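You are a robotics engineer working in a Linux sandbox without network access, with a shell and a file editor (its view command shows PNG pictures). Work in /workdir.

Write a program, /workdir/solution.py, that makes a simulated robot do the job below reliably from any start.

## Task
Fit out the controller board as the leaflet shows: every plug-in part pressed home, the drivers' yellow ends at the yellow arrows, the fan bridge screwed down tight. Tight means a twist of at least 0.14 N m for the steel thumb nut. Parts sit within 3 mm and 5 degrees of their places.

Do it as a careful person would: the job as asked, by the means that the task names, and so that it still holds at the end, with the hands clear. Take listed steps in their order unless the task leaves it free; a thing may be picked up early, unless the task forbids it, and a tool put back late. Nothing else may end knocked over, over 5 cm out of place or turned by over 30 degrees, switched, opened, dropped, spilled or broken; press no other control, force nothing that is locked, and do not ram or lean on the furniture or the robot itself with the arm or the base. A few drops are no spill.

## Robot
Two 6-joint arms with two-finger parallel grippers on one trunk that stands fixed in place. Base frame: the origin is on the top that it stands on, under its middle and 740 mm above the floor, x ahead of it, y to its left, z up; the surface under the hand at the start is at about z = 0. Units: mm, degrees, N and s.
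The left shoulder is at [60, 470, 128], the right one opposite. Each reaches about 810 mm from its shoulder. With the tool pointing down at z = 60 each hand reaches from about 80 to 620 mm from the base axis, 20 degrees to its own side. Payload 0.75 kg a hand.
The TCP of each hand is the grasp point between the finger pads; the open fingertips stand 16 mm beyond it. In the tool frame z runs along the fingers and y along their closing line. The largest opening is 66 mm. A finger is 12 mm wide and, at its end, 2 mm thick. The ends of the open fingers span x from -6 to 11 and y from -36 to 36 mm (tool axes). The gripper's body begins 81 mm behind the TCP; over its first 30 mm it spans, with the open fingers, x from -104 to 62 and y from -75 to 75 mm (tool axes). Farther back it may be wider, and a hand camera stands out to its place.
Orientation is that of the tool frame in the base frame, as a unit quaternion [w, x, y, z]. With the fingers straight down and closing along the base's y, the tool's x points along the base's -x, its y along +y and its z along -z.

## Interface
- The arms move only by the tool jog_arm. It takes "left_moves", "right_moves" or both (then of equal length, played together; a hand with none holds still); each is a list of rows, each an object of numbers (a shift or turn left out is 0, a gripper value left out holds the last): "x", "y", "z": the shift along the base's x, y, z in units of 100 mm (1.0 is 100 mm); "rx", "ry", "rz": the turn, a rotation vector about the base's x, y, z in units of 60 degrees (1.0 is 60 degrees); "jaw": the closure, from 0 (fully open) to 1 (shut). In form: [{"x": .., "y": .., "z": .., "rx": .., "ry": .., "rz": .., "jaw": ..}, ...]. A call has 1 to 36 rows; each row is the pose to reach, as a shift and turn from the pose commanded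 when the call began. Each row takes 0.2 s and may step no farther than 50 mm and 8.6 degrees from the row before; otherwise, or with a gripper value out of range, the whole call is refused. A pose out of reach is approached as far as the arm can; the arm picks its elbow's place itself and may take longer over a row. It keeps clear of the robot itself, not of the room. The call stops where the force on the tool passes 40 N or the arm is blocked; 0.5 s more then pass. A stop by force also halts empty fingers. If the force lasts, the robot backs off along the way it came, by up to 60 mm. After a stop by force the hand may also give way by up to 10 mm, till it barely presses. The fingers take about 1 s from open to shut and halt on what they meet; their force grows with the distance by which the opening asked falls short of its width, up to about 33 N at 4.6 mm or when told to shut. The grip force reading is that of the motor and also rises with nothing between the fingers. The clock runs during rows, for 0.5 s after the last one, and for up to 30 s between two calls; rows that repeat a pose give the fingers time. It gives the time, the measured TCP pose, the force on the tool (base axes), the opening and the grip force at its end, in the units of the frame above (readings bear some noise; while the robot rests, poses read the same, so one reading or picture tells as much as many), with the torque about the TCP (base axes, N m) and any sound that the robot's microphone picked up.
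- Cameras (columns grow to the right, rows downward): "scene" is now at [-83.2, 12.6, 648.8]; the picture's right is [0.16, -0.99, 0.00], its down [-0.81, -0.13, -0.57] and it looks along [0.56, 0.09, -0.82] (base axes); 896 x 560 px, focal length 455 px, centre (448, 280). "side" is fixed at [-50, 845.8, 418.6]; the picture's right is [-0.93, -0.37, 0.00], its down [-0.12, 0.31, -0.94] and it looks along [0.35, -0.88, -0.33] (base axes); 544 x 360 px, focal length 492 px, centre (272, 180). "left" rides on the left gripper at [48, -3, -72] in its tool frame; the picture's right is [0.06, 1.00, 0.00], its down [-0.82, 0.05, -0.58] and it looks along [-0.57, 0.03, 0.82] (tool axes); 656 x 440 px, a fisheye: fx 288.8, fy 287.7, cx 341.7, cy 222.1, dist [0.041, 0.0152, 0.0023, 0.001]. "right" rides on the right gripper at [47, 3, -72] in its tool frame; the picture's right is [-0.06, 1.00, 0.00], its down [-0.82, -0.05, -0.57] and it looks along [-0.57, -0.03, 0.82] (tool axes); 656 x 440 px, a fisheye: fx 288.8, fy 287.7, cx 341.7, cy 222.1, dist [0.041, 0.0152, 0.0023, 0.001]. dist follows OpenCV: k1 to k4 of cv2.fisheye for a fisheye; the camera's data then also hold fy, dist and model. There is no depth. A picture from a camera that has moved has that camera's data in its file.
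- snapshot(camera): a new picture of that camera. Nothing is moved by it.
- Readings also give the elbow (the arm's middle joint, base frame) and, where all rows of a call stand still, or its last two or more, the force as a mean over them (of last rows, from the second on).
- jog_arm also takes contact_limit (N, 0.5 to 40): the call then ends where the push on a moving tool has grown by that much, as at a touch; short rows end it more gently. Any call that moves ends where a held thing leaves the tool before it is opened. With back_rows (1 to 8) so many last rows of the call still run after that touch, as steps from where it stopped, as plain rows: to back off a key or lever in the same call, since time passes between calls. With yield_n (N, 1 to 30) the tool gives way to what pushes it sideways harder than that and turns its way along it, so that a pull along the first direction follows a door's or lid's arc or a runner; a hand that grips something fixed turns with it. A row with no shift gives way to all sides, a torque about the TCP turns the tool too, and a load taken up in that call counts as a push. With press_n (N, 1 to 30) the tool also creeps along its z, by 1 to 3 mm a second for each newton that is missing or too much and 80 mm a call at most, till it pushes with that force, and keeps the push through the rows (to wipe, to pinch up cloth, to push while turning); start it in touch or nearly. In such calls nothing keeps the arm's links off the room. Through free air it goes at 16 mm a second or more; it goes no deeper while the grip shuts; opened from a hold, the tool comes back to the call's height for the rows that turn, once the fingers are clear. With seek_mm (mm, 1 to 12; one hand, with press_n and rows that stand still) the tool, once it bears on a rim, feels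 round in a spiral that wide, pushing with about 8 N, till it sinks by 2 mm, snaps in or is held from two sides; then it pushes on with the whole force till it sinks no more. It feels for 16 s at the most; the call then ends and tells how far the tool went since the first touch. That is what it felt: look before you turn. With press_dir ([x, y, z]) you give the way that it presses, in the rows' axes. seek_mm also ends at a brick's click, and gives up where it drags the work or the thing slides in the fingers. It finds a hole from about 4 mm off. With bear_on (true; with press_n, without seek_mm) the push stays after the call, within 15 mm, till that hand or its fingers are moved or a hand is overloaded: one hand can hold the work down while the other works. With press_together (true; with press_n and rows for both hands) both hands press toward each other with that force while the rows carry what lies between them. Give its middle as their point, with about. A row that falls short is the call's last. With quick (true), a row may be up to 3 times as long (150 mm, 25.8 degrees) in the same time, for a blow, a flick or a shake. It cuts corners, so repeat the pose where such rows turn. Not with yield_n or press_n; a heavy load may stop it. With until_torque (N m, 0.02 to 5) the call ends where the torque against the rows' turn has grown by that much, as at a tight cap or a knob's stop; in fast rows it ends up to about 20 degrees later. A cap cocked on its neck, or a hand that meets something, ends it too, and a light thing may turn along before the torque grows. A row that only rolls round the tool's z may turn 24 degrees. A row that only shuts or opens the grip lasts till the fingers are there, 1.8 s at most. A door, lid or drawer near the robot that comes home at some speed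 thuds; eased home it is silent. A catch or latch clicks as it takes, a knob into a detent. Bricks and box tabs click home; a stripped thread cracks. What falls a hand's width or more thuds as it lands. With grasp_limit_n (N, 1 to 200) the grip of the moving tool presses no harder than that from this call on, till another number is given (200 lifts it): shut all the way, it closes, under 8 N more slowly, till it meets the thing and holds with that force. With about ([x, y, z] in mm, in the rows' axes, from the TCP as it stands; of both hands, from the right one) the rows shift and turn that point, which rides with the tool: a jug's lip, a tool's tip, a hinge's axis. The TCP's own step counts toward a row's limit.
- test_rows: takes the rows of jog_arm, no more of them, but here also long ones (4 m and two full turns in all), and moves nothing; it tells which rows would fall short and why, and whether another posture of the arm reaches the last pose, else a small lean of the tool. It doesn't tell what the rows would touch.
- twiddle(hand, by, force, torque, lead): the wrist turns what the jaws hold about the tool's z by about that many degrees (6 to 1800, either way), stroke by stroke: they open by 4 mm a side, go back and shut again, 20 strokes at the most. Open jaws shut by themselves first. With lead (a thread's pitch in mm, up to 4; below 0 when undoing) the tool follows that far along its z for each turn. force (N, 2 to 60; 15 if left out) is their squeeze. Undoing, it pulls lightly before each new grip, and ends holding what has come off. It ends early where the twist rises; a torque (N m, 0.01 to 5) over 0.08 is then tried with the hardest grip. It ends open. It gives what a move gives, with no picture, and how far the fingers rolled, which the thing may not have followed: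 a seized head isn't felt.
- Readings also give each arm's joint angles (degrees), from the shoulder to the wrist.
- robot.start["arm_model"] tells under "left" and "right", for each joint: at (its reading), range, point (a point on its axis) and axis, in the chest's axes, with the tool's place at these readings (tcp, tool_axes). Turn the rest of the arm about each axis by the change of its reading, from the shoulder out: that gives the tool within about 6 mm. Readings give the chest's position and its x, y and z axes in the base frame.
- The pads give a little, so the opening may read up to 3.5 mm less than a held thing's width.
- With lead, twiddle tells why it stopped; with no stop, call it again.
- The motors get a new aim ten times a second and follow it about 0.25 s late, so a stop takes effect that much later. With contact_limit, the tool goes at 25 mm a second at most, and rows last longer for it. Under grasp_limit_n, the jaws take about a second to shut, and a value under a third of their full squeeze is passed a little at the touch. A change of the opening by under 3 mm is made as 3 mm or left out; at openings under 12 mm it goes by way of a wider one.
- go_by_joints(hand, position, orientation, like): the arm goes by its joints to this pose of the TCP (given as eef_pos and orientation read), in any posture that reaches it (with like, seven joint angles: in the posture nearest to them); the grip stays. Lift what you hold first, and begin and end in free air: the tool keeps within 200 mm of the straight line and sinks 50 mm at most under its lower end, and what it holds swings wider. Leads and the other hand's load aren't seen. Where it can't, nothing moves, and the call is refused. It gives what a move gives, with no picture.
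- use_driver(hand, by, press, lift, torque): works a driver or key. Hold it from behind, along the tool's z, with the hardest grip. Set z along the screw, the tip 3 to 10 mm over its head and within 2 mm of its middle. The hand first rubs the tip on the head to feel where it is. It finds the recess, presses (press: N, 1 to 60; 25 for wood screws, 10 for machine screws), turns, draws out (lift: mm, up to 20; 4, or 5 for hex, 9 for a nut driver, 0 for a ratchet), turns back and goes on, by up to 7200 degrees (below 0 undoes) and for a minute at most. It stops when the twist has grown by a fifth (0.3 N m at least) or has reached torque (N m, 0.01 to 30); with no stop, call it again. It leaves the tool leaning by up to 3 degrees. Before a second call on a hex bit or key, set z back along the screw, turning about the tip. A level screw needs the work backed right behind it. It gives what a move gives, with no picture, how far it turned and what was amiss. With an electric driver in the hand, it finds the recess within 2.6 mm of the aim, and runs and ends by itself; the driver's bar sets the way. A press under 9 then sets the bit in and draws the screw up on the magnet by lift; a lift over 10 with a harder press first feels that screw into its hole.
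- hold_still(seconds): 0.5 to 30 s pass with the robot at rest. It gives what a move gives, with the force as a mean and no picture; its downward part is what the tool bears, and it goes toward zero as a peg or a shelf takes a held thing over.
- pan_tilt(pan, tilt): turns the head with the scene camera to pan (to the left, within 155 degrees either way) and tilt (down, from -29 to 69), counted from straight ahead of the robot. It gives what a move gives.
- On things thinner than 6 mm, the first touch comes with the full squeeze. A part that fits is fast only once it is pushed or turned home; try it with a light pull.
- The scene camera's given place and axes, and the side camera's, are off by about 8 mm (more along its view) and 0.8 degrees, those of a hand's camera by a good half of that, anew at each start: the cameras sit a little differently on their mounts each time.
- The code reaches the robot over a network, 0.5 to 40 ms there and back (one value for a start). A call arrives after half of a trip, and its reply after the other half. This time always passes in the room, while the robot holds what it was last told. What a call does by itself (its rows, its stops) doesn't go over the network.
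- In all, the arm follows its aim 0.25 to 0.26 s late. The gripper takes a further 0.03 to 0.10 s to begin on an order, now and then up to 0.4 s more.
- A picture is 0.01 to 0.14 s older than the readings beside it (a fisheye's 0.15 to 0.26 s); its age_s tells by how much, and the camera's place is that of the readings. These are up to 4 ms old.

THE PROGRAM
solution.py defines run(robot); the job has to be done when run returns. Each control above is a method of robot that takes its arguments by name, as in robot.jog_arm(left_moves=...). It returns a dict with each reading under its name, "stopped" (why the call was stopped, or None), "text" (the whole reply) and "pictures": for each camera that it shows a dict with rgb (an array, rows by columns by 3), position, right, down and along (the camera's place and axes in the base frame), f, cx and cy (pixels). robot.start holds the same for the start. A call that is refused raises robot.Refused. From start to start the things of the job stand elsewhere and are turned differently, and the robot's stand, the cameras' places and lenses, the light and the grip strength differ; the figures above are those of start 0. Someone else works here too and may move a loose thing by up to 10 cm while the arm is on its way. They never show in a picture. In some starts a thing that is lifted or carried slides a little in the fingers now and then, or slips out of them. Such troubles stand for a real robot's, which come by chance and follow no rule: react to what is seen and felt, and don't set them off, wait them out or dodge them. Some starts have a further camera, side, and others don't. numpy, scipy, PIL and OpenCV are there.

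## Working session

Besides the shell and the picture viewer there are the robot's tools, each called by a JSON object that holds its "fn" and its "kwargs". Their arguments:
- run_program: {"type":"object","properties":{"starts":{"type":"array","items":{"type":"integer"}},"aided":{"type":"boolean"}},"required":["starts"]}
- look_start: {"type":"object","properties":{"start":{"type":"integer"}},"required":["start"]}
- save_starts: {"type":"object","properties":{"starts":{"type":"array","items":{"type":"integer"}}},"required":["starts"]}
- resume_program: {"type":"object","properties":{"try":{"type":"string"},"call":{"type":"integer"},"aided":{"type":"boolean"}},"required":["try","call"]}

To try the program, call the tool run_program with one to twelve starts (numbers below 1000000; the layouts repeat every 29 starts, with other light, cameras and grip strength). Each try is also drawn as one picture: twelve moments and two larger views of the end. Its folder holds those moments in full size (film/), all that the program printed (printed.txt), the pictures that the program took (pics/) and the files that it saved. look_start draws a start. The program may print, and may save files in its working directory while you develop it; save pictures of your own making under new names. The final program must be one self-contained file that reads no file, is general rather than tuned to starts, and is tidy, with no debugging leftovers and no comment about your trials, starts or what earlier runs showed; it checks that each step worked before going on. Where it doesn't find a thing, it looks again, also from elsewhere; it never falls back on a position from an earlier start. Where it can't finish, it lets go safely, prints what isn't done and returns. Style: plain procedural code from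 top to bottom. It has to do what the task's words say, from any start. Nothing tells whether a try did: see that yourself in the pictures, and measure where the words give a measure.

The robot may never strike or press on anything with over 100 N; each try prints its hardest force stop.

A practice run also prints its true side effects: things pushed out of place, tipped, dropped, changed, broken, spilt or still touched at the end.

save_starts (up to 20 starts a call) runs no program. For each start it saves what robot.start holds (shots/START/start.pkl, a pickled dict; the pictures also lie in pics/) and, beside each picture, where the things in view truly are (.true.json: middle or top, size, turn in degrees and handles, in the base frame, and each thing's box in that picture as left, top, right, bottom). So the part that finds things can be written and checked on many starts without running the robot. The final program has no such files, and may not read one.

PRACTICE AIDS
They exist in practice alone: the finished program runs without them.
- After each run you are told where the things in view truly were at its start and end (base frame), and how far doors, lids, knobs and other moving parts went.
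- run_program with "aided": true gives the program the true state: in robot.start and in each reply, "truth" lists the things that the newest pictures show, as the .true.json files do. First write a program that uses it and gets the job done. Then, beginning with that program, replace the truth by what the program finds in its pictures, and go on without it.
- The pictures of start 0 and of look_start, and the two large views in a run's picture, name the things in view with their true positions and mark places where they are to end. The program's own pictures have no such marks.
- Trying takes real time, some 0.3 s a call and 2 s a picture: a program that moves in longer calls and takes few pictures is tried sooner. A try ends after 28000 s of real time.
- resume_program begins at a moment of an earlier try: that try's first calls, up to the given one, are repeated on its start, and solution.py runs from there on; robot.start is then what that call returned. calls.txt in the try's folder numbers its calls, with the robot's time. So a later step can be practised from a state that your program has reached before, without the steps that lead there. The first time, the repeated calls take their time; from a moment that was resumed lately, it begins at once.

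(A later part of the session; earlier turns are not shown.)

```bash
cd /workdir; grep -H "failed\|stop\|no plan\|SLIP\|search near\|EXC\|no way\|nowhere\|holder lying\|lay down\|lifted out" runs/038_*/log.txt | grep -v REFUSED | sed 's/runs.038_start//; s/.log.txt//' | cut -c1-150; grep -c "=== task" runs/038_*/log.txt | tr '\n' ' '
```

```text
30:119/93/34 lay down [177.45  28.05   7.6 ] up [ 0. -1.  0.] slant 0 [ 1.01 -0.34  3.5 ] 
30:288/222/49 lay down [177.45  28.05   7.6 ] up [ 0. -1.  0.] slant 15 [0.63 0.23 0.07] 
30:413/304/57 stop left None [-4.4, 3.0, 8.5] 
30:503/377/62 lay down [171.95  28.    17.  ] up [ 0.  0. -1.] slant 0 [ 0.46  0.03 -0.25] 
30:575/430/67 stop left stopped in row 34 (left hand): the held thing left the tool; the commanded pose is now the measured one [0.4, 0.0, -2.4] 
30:576/431/67 swing stopped left stopped in row 34 (left hand): the held thing left the tool; the commanded pose is now the measured one 
30:580/433/67 put failed 
30:580/433/67 SLIPPED OUT [203.72  -3.48 150.46] 
30:599/449/71 search near [204.  -3. 150.] [('driver', '0.39', 'ok')] 
30:645/481/76 lay down [177.45  28.05   7.6 ] up [ 0. -1.  0.] slant 0 [1.19 0.14 0.2 ] 
30:678/506/80 settle stopped [ 0.86 -0.07  3.13] [-0.34  0.78  3.93] 
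30:682/508/80 take failed 
30:726/543/84 lay down [172.   -20.05  17.  ] up [ 0.  0. -1.] slant 0 [ 0.35 -0.34  0.26] 
30:857/629/90 stop left None [-2.2, 0.5, 9.7] 
30:1006/735/100 stop left None [5.5, 5.2, 14.5] 
30:1078/787/106 lay down [174.7  28.    2.3] up [-1.  0.  0.] slant 0 [ 0.06 -0.47  2.51] 
30:1208/875/113 stop left None [-11.7, 9.2, 9.5] 
30:1294/943/120 stop left stopped in row 1 (right hand): the held thing left the tool; the commanded pose is now the measured one [0.3, -0.1, -0.2] 
30:1349/982/122 stop left stopped in row 10 (left hand): it sank and bears again, or is held from two sides; the commanded pose is now the measured on
30:1530/1129/136 holder lying 0.75 hanging 0.15 rise 10.3 #88
30:1587/1163/139 stop left stopped in row 10 (left hand): it sank and bears again, or is held from two sides; the commanded pose is now the measured o
30:1653/1213/147 settle stopped [1.09 1.66 4.62] [0.84 1.74 4.58] 
30:1656/1215/147 take failed 
30:2250/1659/203 stop left stopped in row 10 (left hand): it sank and bears again, or is held from two sides; the commanded pose is now the measured o
30:2409/1732/205 stop left stopped in row 36 (left hand): the torque grew by the amount asked; the commanded pose is now the measured one [1.5, -0.6, 
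30:2682/1883/209 stop left stopped in row 5 (left hand): the torque grew by the amount asked; the commanded pose is now the measured one [0.7, -1.8, 1
31:108/84/34 holder lying 0.68 hanging 0.25 rise 6.0 #4
31:166/116/37 stop left None [-0.5, -5.0, -1.0] 
31:224/161/41 holder lying 0.68 hanging 0.28 rise 4.2 #10
31:319/235/47 holder lying 0.67 hanging 0.26 rise 5.4 #16
31:382/268/50 stop left stopped in row 10 (left hand): it sank and bears again, or is held from two sides; the commanded pose is now the measured one 
31:452/321/55 lay down [166.55  51.95   7.6 ] up [ 0. -1.  0.] slant 30 [-1.27  0.05  0.02] 
31:585/406/67 stop left stopped in row 10 (left hand): it sank and bears again, or is held from two sides; the commanded pose is now the measured one 
31:658/463/73 lay down [172.   49.3   2.3] up [1. 0. 0.] slant 0 [-0.38 -0.78  0.55] 
31:840/593/85 lay down [174.7  52.    2.3] up [-1.  0.  0.] slant 0 [-0.38  1.5  -0.03] 
31:952/673/92 stop left stopped in row 10 (left hand): it sank and bears again, or is held from two sides; the commanded pose is now the measured one 
31:1149/830/105 holder lying 0.32 hanging 0.22 rise 7.5 #63
31:1202/862/108 stop left stopped in row 10 (left hand): it sank and bears again, or is held from two sides; the commanded pose is now the measured on
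31:1352/968/119 stop left None [-2.4, 1.0, 11.6] 
31:1401/1002/121 stop left stopped in row 11 (left hand): the force on the tool passed its limit at 41 N (the readings are from after the stop); the c
31:1628/1171/144 lay down [174.9  52.    5. ] up [ 0. -1.  0.] slant 0 [-0.17  0.05 -0.11] 
31:1676/1202/154 take failed 
31:2144/1504/186 stop left stopped in row 3 (left hand): the torque grew by the amount asked; the commanded pose is now the measured one [1.4, -0.7, 3
31:2237/1572/191 settle stopped [ 0.42 -0.16  4.51] [ 0.71 -0.56  4.31] 
31:2245/1574/191 stop left stopped in row 10 (left hand): it sank and bears again, or is held from two sides; the commanded pose is now the measured o
31:2415/1655/192 stop left stopped in row 34 (left hand): the torque grew by the amount asked; the commanded pose is now the measured one [1.1, 0.4, 1
32:108/87/31 holder lying 0.73 hanging 0.25 rise 6.8 #4
32:166/120/33 stop left None [6.8, 11.3, 6.2] 
32:251/188/39 holder lying 0.74 hanging 0.26 rise 5.9 #11
32:306/220/41 stop left stopped in row 10 (left hand): it sank and bears again, or is held from two sides; the commanded pose is now the measured one 
32:368/272/47 lay down [321.45   4.05   7.6 ] up [ 0. -1.  0.] slant 15 [-0.5   0.38  0.2 ] 
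32:490/354/58 stop left None [2.4, 5.0, 17.0] 
32:586/429/64 lay down [315.95   4.    17.  ] up [ 0.  0. -1.] slant 0 [-0.22 -0.08  0.02] 
32:842/617/80 stop left stopped in row 10 (left hand): it sank and bears again, or is held from two sides; the commanded pose is now the measured one 
32:845/620/80 lifted out [ 8.    1.44 10.39] F [2.5, -1.7, -1.3] gap 4.1 
32:901/651/82 stop left None [9.2, -2.2, 7.5] 
32:973/707/87 lay down [316.    1.3   2.3] up [-1.  0.  0.] slant 0 [0.74 0.13 1.28] 
32:1088/788/94 stop left stopped in row 10 (left hand): it sank and bears again, or is held from two sides; the commanded pose is now the measured one
32:1243/894/102 stop left None [4.2, -3.6, 9.2] 
32:1305/944/107 holder lying 0.38 hanging 0.24 rise 8.2 #68
32:1685/1226/144 take failed 
32:2002/1475/175 stop left stopped in row 10 (left hand): it sank and bears again, or is held from two sides; the commanded pose is now the measured o
32:2173/1545/177 stop left stopped in row 36 (left hand): the torque grew by the amount asked; the commanded pose is now the measured one [0.8, -0.5, 
32:2439/1689/182 stop left stopped in row 4 (left hand): the torque grew by the amount asked; the commanded pose is now the measured one [0.6, 1.3, 0.
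33:120/91/36 lay down [177.45  28.05   7.6 ] up [ 0. -1.  0.] slant 0 [ 1.39 -0.46  0.46] 
33:239/173/46 stop left None [1.4, 1.5, 9.7] 
33:338/249/53 lay down [177.45  28.05   7.6 ] up [ 0. -1.  0.] slant 0 [0.51 0.57 0.12] 
33:461/330/62 stop left None [0.3, -9.9, 11.2] 
33:511/374/69 search near [428. 318.  12.] [('driver', '0.39', 'ok')] 
33:552/404/72 lay down [171.95  28.    17.  ] up [ 0.  0. -1.] slant 0 [-1.27  0.97  0.1 ] 
33:685/493/80 stop left stopped in row 10 (left hand): it sank and bears again, or is held from two sides; the commanded pose is now the measured one 
33:812/598/107 lay down [177.45  28.05   7.6 ] up [ 0. -1.  0.] slant 15 [-0.69  1.21  0.45] 
33:939/686/117 stop left stopped in row 10 (left hand): it sank and bears again, or is held from two sides; the commanded pose is now the measured one
33:999/735/122 lay down [174.7  28.    2.3] up [-1.  0.  0.] slant 0 [ 1.11 -0.09  0.17] 
33:1057/781/127 settle stopped [0.63 0.99 3.88] [0.55 1.01 3.68] 
33:1137/837/130 stop left stopped in row 10 (left hand): it sank and bears again, or is held from two sides; the commanded pose is now the measured on
33:1204/889/135 lay down [172.   25.3   2.3] up [-1.  0.  0.] slant 0 [ 0.42  0.05 -0.16] 
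33:1481/1111/157 holder lying 0.55 hanging 0.22 rise 10.6 #83
33:1681/1249/171 stop left stopped in row 10 (left hand): it sank and bears again, or is held from two sides; the commanded pose is now the measured o
33:2073/1547/213 stop left stopped in row 10 (left hand): it sank and bears again, or is held from two sides; the commanded pose is now the measured o
33:2328/1694/220 stop left stopped in row 4 (left hand): the torque grew by the amount asked; the commanded pose is now the measured one [1.3, -0.5, 2
33:2586/1840/224 stop left stopped in row 4 (left hand): the torque grew by the amount asked; the commanded pose is now the measured one [0.5, -1.3, 2
35:125/92/73 lay down [164.69 -29.23   7.6 ] up [ 0. -1.  0.] slant 0 [0.16 1.6  0.43] 
35:254/179/84 stop left None [2.0, 1.2, 11.2] 
35:320/230/89 lay down [164.69 -29.23   7.6 ] up [ 0. -1.  0.] slant 0 [0.29 0.48 0.58] 
35:443/318/98 stop left stopped in row 10 (left hand): it sank and bears again, or is held from two sides; the commanded pose is now the measured one 
35:513/370/103 lay down [159.95 -26.55   7.6 ] up [ 0. -1.  0.] slant 30 [-0.8   0.33  0.16] 
35:574/417/113 settle stopped [-2.6  -0.87  4.01] [-2.5  -0.89  3.92] 
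35:658/473/116 stop left None [0.8, 0.3, 14.7] 
35:808/580/123 stop left None [-1.8, 12.4, 10.5] 
35:924/659/129 stop left None [0.6, 9.8, 16.4] 
35:1073/765/138 stop left None [1.3, -0.8, 15.2] 
35:1357/973/156 stop left None [-2.2, 6.5, 12.4] 
35:1418/1024/162 holder lying 0.70 hanging 0.14 rise 11.5 #77
35:1466/1053/164 stop left stopped in row 10 (left hand): it sank and bears again, or is held from two sides; the commanded pose is now the measured o
35:2203/1571/222 stop left stopped in row 36 (left hand): the torque grew by the amount asked; the commanded pose is now the measured one [1.7, -1.6, 
35:2274/1618/226 lay down [160.  28.   0.] up [0. 0. 1.] slant 15 [-0.41  1.21  3.47] 
35:2348/1676/230 settle stopped [ 1.06 -0.29  4.28] [ 1.42 -0.59  3.86] 
35:2355/1678/230 stop left stopped in row 10 (left hand): it sank and bears again, or is held from two sides; the commanded pose is now the measured o
35:2523/1757/232 stop left stopped in row 3 (left hand): the torque grew by the amount asked; the commanded pose is now the measured one [0.0, -1.4, -
36:138/94/73 lay down [171.96 -31.98   6.1 ] up [0. 0. 1.] slant 60 [-0.55 -0.5   1.85] 
36:237/157/78 stop left None [2.3, -5.6, 9.3] 
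36:301/210/82 lay down [177.45  28.05   7.6 ] up [ 0. -1.  0.] slant 0 [-0.36  1.66  1.24] 
36:419/295/90 stop left stopped in row 10 (left hand): it sank and bears again, or is held from two sides; the commanded pose is now the measured one 
36:475/339/95 settle stopped [ 0.89 -5.93  6.53] [ 0.56 -6.21  5.71] 
36:478/341/95 take failed 
36:518/373/99 lay down [171.95  28.    17.  ] up [ 0.  0. -1.] slant 0 [-0.73  0.39  0.07] 
36:652/460/106 stop left stopped in row 10 (left hand): it sank and bears again, or is held from two sides; the commanded pose is now the measured one
36:718/514/111 lay down [177.45  28.05   7.6 ] up [ 0. -1.  0.] slant 0 [-0.27  1.6   0.18] 
36:899/653/125 lay down [174.7  28.    2.3] up [-1.  0.  0.] slant 0 [-0.49  2.09  0.42] 
36:1085/792/136 lay down [172.   25.3   2.3] up [1. 0. 0.] slant 0 [-0.16  1.1   1.82] 
36:1342/977/153 stop left None [7.9, 2.2, 0.6] 
36:1406/1030/158 holder lying 0.69 hanging 0.09 rise 9.1 #78
36:1598/1163/175 stop left None [-3.6, 2.1, 16.7] 
36:1799/1317/194 lay down [169.49  29.45   5.  ] up [0. 1. 0.] slant 30 [0.96 0.09 0.86] 
36:2285/1637/224 stop left stopped in row 3 (left hand): the torque grew by the amount asked; the commanded pose is now the measured one [1.2, -0.8, 2
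36:2558/1792/229 stop left stopped in row 3 (left hand): the torque grew by the amount asked; the commanded pose is now the measured one [1.0, -1.0, 2
37:106/83/35 holder lying 0.68 hanging 0.21 rise 6.7 #4
37:203/158/41 holder lying 0.74 hanging 0.29 rise 6.1 #10
37:255/187/44 stop left None [3.5, 9.6, 15.5] 
37:327/241/50 lay down [177.45  28.05   7.6 ] up [ 0. -1.  0.] slant 0 [-0.32  0.2   0.49] 
37:452/327/59 stop left None [2.9, -12.2, 9.1] 
37:541/398/65 lay down [177.45  28.05   7.6 ] up [ 0. -1.  0.] slant 0 [-0.03 -0.17  0.16] 
37:671/486/75 stop left None [5.6, -4.1, 9.7] 
37:788/570/81 stop left None [1.2, 14.8, 9.7] 
37:932/673/90 stop left None [-2.4, 3.7, 9.3] 
37:1200/887/108 lay down [172.    19.55   7.45] up [1. 0. 0.] slant 0 [ 0.3  -0.52 -0.19] 
37:1367/1021/122 holder lying 0.70 hanging 0.13 rise 8.7 #76
37:1958/1483/175 stop left stopped in row 10 (left hand): it sank and bears again, or is held from two sides; the commanded pose is now the measured o
37:2130/1563/176 stop left stopped in row 35 (left hand): the torque grew by the amount asked; the commanded pose is now the measured one [1.6, -0.7, 
37:2158/1582/176 stop left stopped in row 3 (left hand): the torque grew by the amount asked; the commanded pose is now the measured one [0.2, -0.1, 1
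37:2431/1734/182 stop left stopped in row 3 (left hand): the torque grew by the amount asked; the commanded pose is now the measured one [-0.5, 0.3, 0
38:107/84/32 holder lying 0.66 hanging 0.13 rise 8.3 #4
38:164/117/34 stop left None [1.6, 0.3, 3.6] 
38:281/202/41 stop left stopped in row 10 (left hand): it sank and bears again, or is held from two sides; the commanded pose is now the measured one 
38:342/252/46 lay down [177.45  28.05   7.6 ] up [ 0. -1.  0.] slant 0 [1.16 1.05 0.37] 
38:514/385/59 lay down [171.95  28.    17.  ] up [ 0.  0. -1.] slant 0 [0.09 0.23 1.42] 
38:644/472/67 stop left None [1.6, -1.8, 7.8] 
38:746/554/76 handover failed 
38:754/560/76 lay down [174.34  26.65   2.3 ] up [-1.  0.  0.] slant 17 [-0.86 -1.3   0.57] 
38:1011/743/91 stop left stopped in row 10 (left hand): it sank and bears again, or is held from two sides; the commanded pose is now the measured one
38:1073/794/96 lay down [172.    19.55   7.45] up [-1.  0.  0.] slant 0 [0.09 0.69 0.47] 
38:1208/881/106 stop left None [-9.2, -0.2, 11.7] 
38:1270/932/111 holder lying 0.68 hanging 0.14 rise 10.8 #70
38:1450/1059/126 stop left stopped in row 10 (left hand): it sank and bears again, or is held from two sides; the commanded pose is now the measured o
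38:1899/1405/173 search near [159. 293.   6.] [('nut', '0.65', 'ok')] 
38:1978/1454/177 stop left None [-5.8, 5.0, 12.8] 
38:2138/1531/178 stop left stopped in row 35 (left hand): the torque grew by the amount asked; the commanded pose is now the measured one [1.0, -0.8, 
38:2193/1563/181 swing stopped left stopped (left hand): the held thing left the tool; the commanded pose is now the measured one 
38:2203/1571/181 lay down [172.  28.   0.] up [0. 0. 1.] slant 15 [-0.76  0.94 -0.97] 
38:2233/1597/185 search near [171.  29.   6.] [('nut', '0.53', 'true [108.0, 273.0, 7.0] yaw -109.0 tilt 0, off [  18.2 -129.2   -0. ] tilt 179')] 
38:2511/1756/193 stop left stopped in row 3 (left hand): the torque grew by the amount asked; the commanded pose is now the measured one [-0.8, -1.1, 
39:105/85/32 holder lying 0.71 hanging 0.30 rise 5.0 #4
39:157/114/34 stop left None [4.3, 4.7, 12.2] 
39:220/162/40 lay down [164.69 -41.23   7.6 ] up [ 0. -1.  0.] slant 0 [-0.07  1.08  0.47] 
39:285/209/49 settle stopped [ 2.84  3.85 -2.79] [ 2.99  3.46 -3.09] 
39:364/263/52 stop left None [6.4, 2.0, 9.3] 
39:422/309/57 lay down [164.69 -41.23   7.6 ] up [ 0. -1.  0.] slant 0 [-0.02  0.07  0.29] 
39:598/441/72 lay down [164.69 -41.23   7.6 ] up [ 0. -1.  0.] slant 0 [0.91 0.15 1.47] 
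39:730/527/83 stop left None [-3.6, -2.7, 9.9] 
39:904/654/94 stop left None [3.3, -1.8, 11.2] 
39:965/704/99 lay down [162.7 -44.    2.3] up [-1.  0.  0.] slant 0 [ 0.75 -1.85  1.15] 
39:1083/786/105 stop left None [-1.5, 1.9, 15.8] 
39:1271/938/119 holder lying 0.59 hanging 0.27 rise 5.4 #74
39:1331/971/121 stop left None [4.5, -3.2, 11.7] 
39:2074/1500/168 stop left stopped in row 5 (left hand): the torque grew by the amount asked; the commanded pose is now the measured one [0.6, 0.7, 2.
39:2171/1568/172 stop left stopped in row 10 (left hand): it sank and bears again, or is held from two sides; the commanded pose is now the measured o
39:2322/1638/173 stop left stopped in row 34 (left hand): the torque grew by the amount asked; the commanded pose is now the measured one [1.1, -1.3, 
40:112/85/70 holder lying 0.76 hanging 0.28 rise 5.1 #4
40:167/116/72 stop left stopped in row 10 (left hand): it sank and bears again, or is held from two sides; the commanded pose is now the measured one 
40:268/191/78 holder lying 0.64 hanging 0.21 rise 9.7 #11
40:327/222/80 stop left None [-2.7, 10.5, 13.7] 
40:397/275/85 lay down [189.45  40.05   7.6 ] up [ 0. -1.  0.] slant 0 [ 0.43 -0.01  0.04] 
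40:428/301/90 search near [184.  40.   8.] [('driver', '0.28', 'ok')] 
40:606/435/103 lay down [184.    39.95  17.  ] up [ 0.  0. -1.] slant 0 [ 0.33 -0.26  0.22] 
40:736/524/109 stop left stopped in row 10 (left hand): it sank and bears again, or is held from two sides; the commanded pose is now the measured one
40:876/624/118 stop left None [-11.4, 3.3, 8.2] 
40:931/669/122 settle stopped [-0.46 -1.14  3.29] [0.25 0.91 4.91] 
40:935/671/122 take failed 
40:981/709/127 settle stopped [3.43 4.16 0.69] [3.7  3.81 0.72] 
40:1240/911/144 holder lying 0.72 hanging 0.13 rise 9.4 #70
40:1476/1093/163 holder lying 0.59 hanging 0.28 rise 4.2 #84
40:1906/1407/202 lay down [172.  52.   0.] up [0. 0. 1.] slant 15 [-0.69  0.01  0.17] 
40:2143/1540/207 stop left stopped in row 4 (left hand): the torque grew by the amount asked; the commanded pose is now the measured one [1.3, -1.3, 4
40:2394/1678/212 stop left stopped in row 36 (left hand): the torque grew by the amount asked; the commanded pose is now the measured one [-1.2, 2.7, 
41:113/87/32 holder lying 0.20 hanging 0.34 rise 7.1 #4
41:174/120/35 stop left None [0.1, 0.5, 10.0] 
41:247/173/42 lay down [164.69 -29.23   7.6 ] up [ 0. -1.  0.] slant 0 [-0.42  0.27  0.45] 
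41:345/242/53 swing stopped left stopped (left hand): the held thing left the tool; the commanded pose is now the measured one 
41:351/247/53 put failed 
41:351/247/53 SLIPPED OUT [321.71 191.54  94.33] 
41:365/261/57 search near [322. 192.  94.] [('driver', '0.25', 'true [245.0, 138.0, 20.0] yaw -154.0 tilt 96, off [-1.8 -0.9 -0.6] tilt 79')] 
41:410/289/65 lay down [164.69 -29.23   7.6 ] up [ 0. -1.  0.] slant 0 [0.4  0.04 1.27] 
41:522/364/74 stop left None [-4.0, 4.7, 7.4] 
41:620/438/82 lay down [157.23 -27.31   7.6 ] up [ 0. -1.  0.] slant 0 [-0.95  0.51  0.06] 
41:744/519/94 stop left stopped in row 10 (left hand): it sank and bears again, or is held from two sides; the commanded pose is now the measured one 
41:805/568/99 lay down [164.69 -29.23   7.6 ] up [ 0. -1.  0.] slant 0 [-1.03 -0.11  0.4 ] 
41:928/655/109 stop left stopped in row 10 (left hand): it sank and bears again, or is held from two sides; the commanded pose is now the measured one
41:1065/752/118 stop left stopped in row 10 (left hand): it sank and bears again, or is held from two sides; the commanded pose is now the measured on
41:1205/853/127 stop left stopped in row 10 (left hand): it sank and bears again, or is held from two sides; the commanded pose is now the measured on
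41:1358/958/136 stop left None [3.6, -2.5, 9.0] 
41:1427/1011/141 holder lying 0.68 hanging 0.13 rise 11.0 #78
41:2265/1583/199 stop left stopped in row 3 (left hand): the torque grew by the amount asked; the commanded pose is now the measured one [1.8, -0.4, 0
41:2327/1626/203 lay down [153.45  28.     9.77] up [0. 1. 0.] slant 0 [-0.74  1.35 -0.26] 
41:2606/1794/213 stop left stopped in row 3 (left hand): the torque grew by the amount asked; the commanded pose is now the measured one [1.2, 0.6, -0
42:109/87/32 holder lying 0.75 hanging 0.27 rise 6.9 #4
42:160/114/34 stop left None [5.0, 3.9, 15.6] 
42:225/163/40 lay down [162.68  32.74   7.6 ] up [ 0. -1.  0.] slant 0 [-0.88 -0.12  0.45] 
42:348/246/50 stop left None [7.0, 2.4, 4.9] 
42:414/296/54 lay down [162.68  32.74   7.6 ] up [ 0. -1.  0.] slant 0 [1.01 0.2  1.23] 
42:544/380/64 stop left None [7.1, -6.8, 9.4] 
42:611/431/69 lay down [165.45  28.05   7.6 ] up [ 0. -1.  0.] slant 15 [-0.08  2.08  0.75] 
42:734/513/78 stop left None [1.3, 8.0, 8.0] 
42:892/620/86 stop left None [-2.3, 4.9, 6.9] 
42:964/674/92 lay down [160.   25.3   2.3] up [-1.  0.  0.] slant 15 [-0.46  0.06  0.45] 
42:1088/755/100 stop left None [1.4, 9.1, 10.1] 
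42:1165/814/105 lay down [160.    19.55   7.45] up [-1.  0.  0.] slant 15 [-0.05  1.12  0.67] 
42:1289/898/113 stop left stopped in row 10 (left hand): it sank and bears again, or is held from two sides; the commanded pose is now the measured on
42:1303/905/113 stop left stopped in row 9 (left hand): the force on the tool passed its limit at 40 N (the readings are from after the stop); the com
42:1353/951/118 holder lying 0.75 hanging 0.15 rise 6.5 #73
42:1412/984/120 stop left None [-9.6, 10.2, 12.6] 
42:1565/1091/131 stop left None [5.3, -4.5, 11.2] 
42:1648/1143/155 lay down [161.45  25.49   5.85] up [-1.  0.  0.] slant 14 [0.37 0.61 2.83] 
42:2034/1424/196 stop left None [-6.3, 9.0, 7.2] 
42:2300/1579/203 stop left stopped in row 4 (left hand): the torque grew by the amount asked; the commanded pose is now the measured one [0.6, -0.9, 2
42:2580/1736/207 stop left stopped in row 3 (left hand): the torque grew by the amount asked; the commanded pose is now the measured one [0.0, -0.6, 4
runs/038_start30/log.txt:14 runs/038_start31/log.txt:14 runs/038_start32/log.txt:14 runs/038_start33/log.txt:14 runs/038_start35/log.txt:14 runs/038_start36/log.txt:14 runs/038_start37/log.txt:14 runs/038_start38/log.txt:15 runs/038_start39/log.txt:14 runs/038_start40/log.txt:14 runs/038_start41/log.txt:14 runs/038_start42/log.txt:14 
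```

```bash
cd /workdir; ls; wc -l src/*.py; ls runs | tail -15
```

```text
__pycache__
build.py
build_dev.py
crop.py
data
dev.py
e1.py
e2.py
e3.py
e50.py
e51.py
e52.py
e60.py
e61.py
e62.py
e63.py
e64.py
e65.py
e66.py
e67.py
edit.py
full.py
ins.py
lg.sh
mont.py
o11.txt
o2.txt
o3.txt
o8.txt
pics
runs
scan.py
shots
shots.py
solution.py
src
start0
t1.py
t10.py
t11.py
t12.py
t13.py
t14.py
t15.py
t16.py
t17.py
t18.py
t19.py
t2.py
t20.py
t21.py
t22.py
t23.py
t24.py
t25.py
t26.py
t27.py
t28.py
t29.py
t3.py
t30.py
t31.py
t32.py
t4.py
t40.py
t41.py
t42.py
t43.py
t44.py
t5.py
t50.py
t51.py
t52.py
t53.py
t54.py
t55.py
t6.py
t60.py
t61.py
t62.py
t63.py
t64.py
t65.py
t66.py
t67.py
t68.py
t69.py
t7.py
t70.py
t71.py
t72.py
t73.py
t74.py
t75.py
t76.py
t8.py
t9.py
t_fing.py
truth.pkl
v
why.py
xlib.py
xp.py
   242 src/a_geometry.py
   166 src/b_models.py
   145 src/c_arm.py
    77 src/d_grid.py
    84 src/e_edges.py
   256 src/f_search.py
   118 src/g_look.py
   151 src/h_move.py
   199 src/i_room.py
   111 src/j_travel.py
   245 src/k_find.py
    51 src/k_survey.py
   166 src/l_plan.py
   330 src/m_act.py
   237 src/n_fit.py
   172 src/o_run.py
  2750 total
035_start63
036_start26
037_start63
038_start30
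038_start31
038_start32
038_start33
038_start35
038_start36
038_start37
038_start38
038_start39
038_start40
038_start41
038_start42
```

```bash
cd /workdir; cat src/m_act.py
```

```text
# ---------------------------------------------------------------- looking closely

SQUARE = np.diag(np.array([0.3, 0.3, 3, 0.004, 0.004, 0.004]) ** -2)


def known_but(job, thing=None):
    return [job.board] + [other for other in job.things if other is not thing]


def forget(job, thing):
    job.things = [other for other in job.things if other is not thing]


def close_views(job, point, turns=(-100, 0, 100), reach=135, slope=22):
    """Views of a point from several sides, by the nearer hand. Other sides and the other hand make up for those not to be had."""
    arms, maps, views = sorted(job.arms.values(), key=lambda arm: (45 - point[1]) * arm.shoulder[1]), room_maps(job), []
    for number, (arm, turn) in enumerate(itertools.product(arms, (*turns, -50, 50, -160, 160))):
        if number >= len(turns) and len(views) > 2:
            break
        outward = np.degrees(np.arctan2(point[1] - arm.shoulder[1], point[0] - arm.shoulder[0]))
        for further in (0, 40, 95):
            view = look_at(job, arm, maps, point, reach + further, outward + turn, slope, views)
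            if view:
                views.append(view)
                break
    return views


def same_way_round(thing, like):
    """The stick looks alike both ways round, so it keeps the way that it is known to have."""
    if thing.kind == "memory stick":
        thing.pose = min((thing.pose, thing.pose @ HALF_TURN), key=lambda place: angle_between(place, like))
    return thing


def squared_up(thing, goal, views, known):
    """A part at its socket is taken to stand square in it, unless the views clearly speak against that."""
    square = make_thing(thing.kind, goal)
    square.met = refine(square, views, known, prior=SQUARE)
    if square.met > max(thing.met - 0.065, 0.27):
        square.trust = max(thing.trust, LEAST_TRUST)
        return square
    return thing


def inspect(job, thing, goal=None):
    """Measures a thing's pose in close views; goal is given if it should be there. Returns it, or None if it is not found."""
    centre, known = centre_of(thing), known_but(job, thing)
    views = close_views(job, centre, reach=190 if thing.kind == "bridge" else 135)
    forget(job, thing)
    if len(views) > 1:
        found = find_bridge(job, views, known, [thing.pose]) if thing.kind == "bridge" else fit_part(thing.kind, centre, views, known, [thing.pose])
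        if thing.kind == "memory stick":
            found = next((stick for stick in sticks_in_holders(views, known) if distance(stick.pose, thing.pose) < 8), found)
        if goal is not None and thing.kind != "bridge":
            found = squared_up(found, goal, views, known)
        log(job, "inspect", thing.kind, "trust %.2f met %.2f" % (found.trust, found.met), check(job, found), shots=(views, found, known))  # dev
        if found.trust > (0.05 if goal is None else 0.01):
            job.things.append(same_way_round(found, thing.pose))
            return found
    if getattr(thing, "trust", 1) > SURE_TRUST or goal is not None:
        job.lost_at = centre
    elif len(views) > 1:
        job.phantoms.append(thing)
    return None


def search_near(job, kind, point):
    """Looks for a part round the point where it was last known to be."""
    views, found = close_views(job, np.r_[point[:2], 10], (-135, -45, 45, 135), 230 if kind == "bridge" else 200, 18), []
    if len(views) > 1:
        found = [find_bridge(job, views, known_but(job))] if kind == "bridge" else find_parts(job, views, [kind])
        found = [thing for thing in found if thing.trust > LEAST_TRUST]
    log(job, "search near", point.round(), [(thing.kind, "%.2f" % thing.trust, check(job, thing)) for thing in found])  # dev
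    job.things += found


def in_tool_axes(tool, diagonal):
    axes = np.kron(np.eye(2), tool[:3, :3])
    return axes @ np.diag(diagonal) @ axes.T


def still_holds(arm):
    return arm.gap > 1.5


def gap_fits(arm, width):
    return still_holds(arm) and width - 3.5 < arm.gap < width + 1


def measure_held(job, arm, own, others):
    """Measures how a part lies between the fingers, from the hand's own view and those of the other hand."""
    held, known, views = arm.held, known_but(job), [own, *others]
    for view in others:
        view.fingers = view.fingers + own.fingers
    guess = own.tool @ held.in_hand
    middle = carry(guess, held.shape.middle)
    patches = [make_patch(view, middle, known) for view in views]
    guesses = [guess, *nearby_poses(held.kind, patches, guess, in_tool_axes(own.tool, [1, 0, 1, 0, 1, 0]))]
    prior = in_tool_axes(own.tool, np.array([3, 0.5, 3, 0.03, 0.4, 0.03]) ** -2)
    found = judged(held.kind, guesses, views, known, patches, prior=prior, anchor=guess)
    if found.met < 0.4 or not gap_fits(arm, held.width):
        turned = judged(held.kind, likely_poses(held.kind, patches, middle), views, known, patches)
        if turned.met > found.met + 0.1:
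            found, held.width = same_way_round(turned, guess), arm.gap + 1
    log(job, "held", arm.hand, "met %.2f trust %.2f gap %.1f" % (found.met, found.trust, arm.gap), "moved", deg(step_between(held.in_hand, inverse(own.tool) @ found.pose)), check(job, found, True), shots=(views, found, known))  # dev
    if found.met < 0.25:
        return False
    refine(found, [own], known, (1.5, 1.2), np.diag(np.repeat([0.25, 0.003], 3) ** -2.0))
    held.in_hand = inverse(own.tool) @ found.pose
    return True


def side_views(job, maps, target):
    """The right hand's views of a part in the left one, from both sides of the line along which the fingers close."""
    right, tool, views = job.arms["right"], tool_at(job.arms["left"]), []
    for angle in (-28, 28):
        sight = tool[:3, :3] @ turn_about(Z, angle) @ turn_about(X, 10) @ Y
        tools = np.array([pose(frame(sight, X) @ turn_about(Z, roll) @ turn_about(X, -15), target - 145 * sight)
                          for roll in range(-60, 75, 15)]) @ right.grip
        joints = joints_to(right, tools, UPRIGHT_WRIST)
        rooms = np.min([joint_room(right, joints), hand_headroom(maps, tools, right.gap), bodies_apart(tool, tools) - 10], 0)
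        if any(rooms[index] > 3 and travel(job, right, maps, joints[index]) for index in np.argsort(-rooms)[:3]):
            views.append(look(job, right))
    return views


def show_held(job):
    """Holds the part in the left hand out to the right hand's camera and measures it. Returns whether that worked."""
    left, right, maps = job.arms["left"], job.arms["right"], room_maps(job)
    turn = turn_about(Z, 75) @ turn_about(Y, 42) @ frame(-Z, Y)
    if not travel(job, left, maps, joints_to(left, pose(turn, (250, 15, 130) - turn @ TIP), UPRIGHT_WRIST)) or not still_holds(left):
        return False
    others = side_views(job, maps, carry(tool_at(left) @ left.held.in_hand, left.held.shape.middle))
    go_home(job, right, maps)
    return bool(others) and measure_held(job, left, look(job, left), others)


def sight_bridge(job, arm):
    """Measures how the bridge lies between the fingers. Returns whether it is there."""
    view = look(job, arm)
    bridge = make_thing("bridge", view.tool @ arm.held.in_hand)
    prior = in_tool_axes(view.tool, np.array([2, 0.3, 1.5, 0.02, 0.25, 0.02]) ** -2)
    met = refine(bridge, [view], known_but(job), (10, 7, 5, 3, 2, 1.5, 1.2), prior)
    log(job, "held bridge met %.2f gap %.1f" % (met, arm.gap), "moved", deg(step_between(arm.held.in_hand, inverse(view.tool) @ bridge.pose)), shots=([view], bridge, known_but(job)))  # dev
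    arm.held.in_hand = inverse(view.tool) @ bridge.pose
    return met > 0.2 and still_holds(arm)


# ---------------------------------------------------------------- taking up, laying down and passing on

def hover(job, arm, maps, tool, way):
    """Travels to a pose that lies off tool along way, as near as is clear of things."""
    for back in (STANDOFF * 0.6, STANDOFF, STANDOFF * 1.5, STANDOFF * 2):
        start = shift(*(back * way)) @ tool
        if arm_room(arm, start) > 0 and hand_headroom(maps, start, arm.gap, carried_points(arm)) > 6 \
                and travel(job, arm, maps, joints_to(arm, start, UPRIGHT_WRIST)):
            return True
    log(job, "no way to hover", arm.hand)  # dev
    return False


def withdraw(job, arm, way):
    """Moves the tool straight along way till it is clear of things, if empty with room to open. Returns whether it got away."""
    tool, maps = tool_at(arm), room_maps(job)
    ends = [shift(*(back * way)) @ tool for back in (30, 45, 60, 80)]
    ends = [end for end in ends if joint_room(arm, joints_to(arm, end, arm.joints)) > -12]
    clear = [end for end in ends
             if (hand_headroom(maps, end, arm.gap, carried_points(arm)) if arm.held else opening_headroom(maps, end)) > 11]
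    return bool(ends) and glide(job, arm, (clear + ends[-1:])[0], 8, touching=True) and distance(tool, tool_at(arm)) > 10


def open_hand(job, arm, opening=FULL_GAP):
    """Opens an empty hand, raising it first if things are in the fingers' way."""
    if abs(arm.gap - opening) > 3 and opening_headroom(room_maps(job), tool_at(arm)) < 5:
        withdraw(job, arm, Z)
    set_jaws(job, arm, opening)


def reach_for(job, arm, thing, grip, known, spread):
    """Closes in on a thing from a little way off, following it in the hand's pictures, and grips it. Returns whether it holds."""
    prior, anchor = np.diag(np.repeat(spread, 3) ** -2.0), thing.pose
    for back in (11, 0):
        view = look(job, arm)
        thing.met = refine(thing, [view], known, prior=prior, anchor=anchor)
        log(job, "reach", arm.hand, back, "met %.2f" % thing.met, deg(step_between(anchor, thing.pose)), "fix", deg(arm.fix.step), shots=([view], thing, known))  # dev
        if thing.met < 0.16:
            return False
        tool = thing.pose @ grip.tools @ shift(0, 0, -back)
        if back:
            set_jaws(job, arm, grip.openings)
        if not (glide(job, arm, tool, 8 if back else 2.5, touching=not back) and settle(job, arm, tool, 0.6, 3)):
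            return False
    settle(job, arm, tool, 2, 4)
    log(job, "at grip", tool[:3, :3].T @ tip_miss(arm, tool), "gap", arm.gap, "F", job.reply[arm.hand + "_contact_force"])  # dev
    if norm(tip_miss(arm, tool) @ tool[:3, :3] - Z) > 3.6:
        return False
    set_jaws(job, arm, 0)
    log(job, "shut", arm.gap, "of", grip.widths)  # dev
    if not gap_fits(arm, grip.widths):
        set_jaws(job, arm, grip.openings)
        return False
    in_hand = inverse(grip.tools)
    in_hand[[0, 2], 3] = (inverse(tool_at(arm)) @ thing.pose)[[0, 2], 3]
    arm.held = Record(kind=thing.kind, shape=thing.shape, width=grip.widths, in_hand=in_hand)
    return True


def comes_free(job, arm, thing):
    """Lifts a gripped part a little if it reaches into a holder's pocket. Returns whether the holder stays down."""
    points = carry(thing.pose, thing.shape.edges.points)
    for holder in [other for other in job.things if "holder" in other.kind]:
        if clearance(holder.shape.bulk, carry(inverse(holder.pose), points)).min() < -2:
            glide(job, arm, shift(0, 0, 10) @ tool_at(arm), 3, touching=True)
            views, known = [look(job, arm)], known_but(job, holder)
            lying = best_fit([make_thing(holder.kind, holder.pose)], views, known, ON_THE_MAT)
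            hanging = best_fit([make_thing(holder.kind, shift(0, 0, 9) @ holder.pose)], views, known, FREE)
            rise = (hanging.pose @ inverse(holder.pose) @ thing.pose - thing.pose)[2, 3]
            log(job, "holder lying %.2f hanging %.2f rise %.1f" % (lying.met, hanging.met, rise), shots=(views, lying, known))  # dev
            return rise < 5 or hanging.met < max(lying.met + 0.12, 0.35)
    return True


def take_up(job, arm, thing, grip):
    """Lifts a thing with this grip. Returns whether the hand has it."""
    tool = thing.pose @ grip.tools
    open_hand(job, arm)
    if not hover(job, arm, room_maps(job), tool, -tool[:3, 2]):
        return False
    if reach_for(job, arm, thing, grip, known_but(job, thing), (0.6, 0.015)):
        forget(job, thing)
        gripped = tool_at(arm)
        if comes_free(job, arm, thing) and withdraw(job, arm, Z) and still_holds(arm):
            return True
        log(job, "lift failed", arm.gap)  # dev
        if still_holds(arm):
            glide(job, arm, gripped, 4, touching=True)
            set_jaws(job, arm, grip.openings)
        job.things.append(thing)
    leave(job, arm)
    return False


def leave(job, arm):
    """Draws the empty hand back and opens it."""
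    arm.held = None
    withdraw(job, arm, -tool_at(arm)[:3, 2])
    open_hand(job, arm)


def let_go(job, arm, spare=8):
    """Opens the hand. What it held is noted where it is left."""
    thing = make_thing(arm.held.kind, tool_at(arm) @ arm.held.in_hand)
    set_jaws(job, arm, opening_for(max(arm.held.width, arm.gap), spare))
    job.things.append(thing)
    leave(job, arm)
    return thing


def lay_down(job, arm):
    """Lays what a hand holds on a free spot of the mat."""
    maps = room_maps(job)
    for place in resting_places(job, arm, maps):
        tool = place @ inverse(arm.held.in_hand)
        if still_holds(arm) and hover(job, arm, maps, tool, Z):
            look(job, arm)
            glide(job, arm, shift(0, 0, 6) @ tool, 8)
            glide(job, arm, tool, 2, touching=True)
            log(job, "lay down", place[:3, 3], "up", place[2, :3], "slant %.0f" % slants(tool), tip_miss(arm, tool))  # dev
            job.free_spots.append(centre_of(let_go(job, arm)))
            return
    log(job, "nowhere to lay down")  # dev


def put_away(job, arm):
    """Lays down what a hand holds. If that has slipped out, it has to be looked for below the hand."""
    if still_holds(arm):
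        lay_down(job, arm)
    if arm.held and not still_holds(arm):
        job.lost_at = carry(tool_at(arm), TIP)
        log(job, "SLIPPED OUT", job.lost_at)  # dev
        leave(job, arm)


def meet(job, maps, finals):
    """Brings the hands to where the left one can take the part from the right one. Returns its grip, or None."""
    left, right = job.arms["left"], job.arms["right"]
    giver = inverse(right.held.in_hand)
    takers = takers_for(giver, right.held.width, distinct(finals, 300))
    for index in range(min(len(takers.worths), 8)):
        grip = select(takers, index)
        for place in meeting_places(job, maps, giver, grip.tools):
            if still_holds(right) and travel(job, right, maps, joints_to(right, place @ giver, UPRIGHT_WRIST)):
                stations = [joints_to(left, place @ grip.tools @ shift(0, 0, -back), UPRIGHT_WRIST) for back in (STANDOFF, 80, 120)]
                log(job, "meeting", place[:3, 3], "slants", slants(tool_at(right)).round(), slants(place @ grip.tools).round(), "worth %.2f hold %.2f" % (grip.worths, grip.holds))  # dev
                if any(joint_room(left, joints) > 0 and travel(job, left, maps, joints) for joints in stations):
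                    return select(takers, [index])
                log(job, "taker has no way")  # dev


def hand_over(job, finals):
    """Passes the part in the right hand to the left one. Returns whether the left one has it."""
    left, right, maps = job.arms["left"], job.arms["right"], room_maps(job)
    open_hand(job, left, 40)
    for _ in range(3):
        grips = meet(job, maps, finals)
        if grips is None or not still_holds(right) or not measure_held(job, right, look(job, right), [look(job, left)]):
            break
        part = make_thing(right.held.kind, tool_at(right) @ right.held.in_hand)
        if len(takers_for(inverse(right.held.in_hand), right.held.width, grips).worths) \
                and norm(np.cross(tip_miss(left, part.pose @ grips.tools[0]), (part.pose @ grips.tools[0])[:3, 2])) < 12:
            grip = select(grips, 0)
            grip.openings = opening_for(grip.widths, 6)
            if not reach_for(job, left, part, grip, known_but(job) + fingers_at(tool_at(right), right.gap), (0.8, 0.012)):
                withdraw(job, left, -tool_at(left)[:3, 2])
                set_jaws(job, left, 40)
                continue
            set_jaws(job, right, opening_for(right.held.width, 8))
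            right.held = None
            ends = tool_at(right) @ np.array([shift(0, 0, -back) for back in (STANDOFF, 70, 90)])
            glide(job, right, ends[max(np.sum(arm_room(right, ends) > 2) - 1, 0)], 10, holds=0)
            go_home(job, right, maps)
            set_jaws(job, right, FULL_GAP)
            return True
        go_home(job, left, maps)
    go_home(job, left, maps)
    set_jaws(job, left, FULL_GAP)
    return False
```

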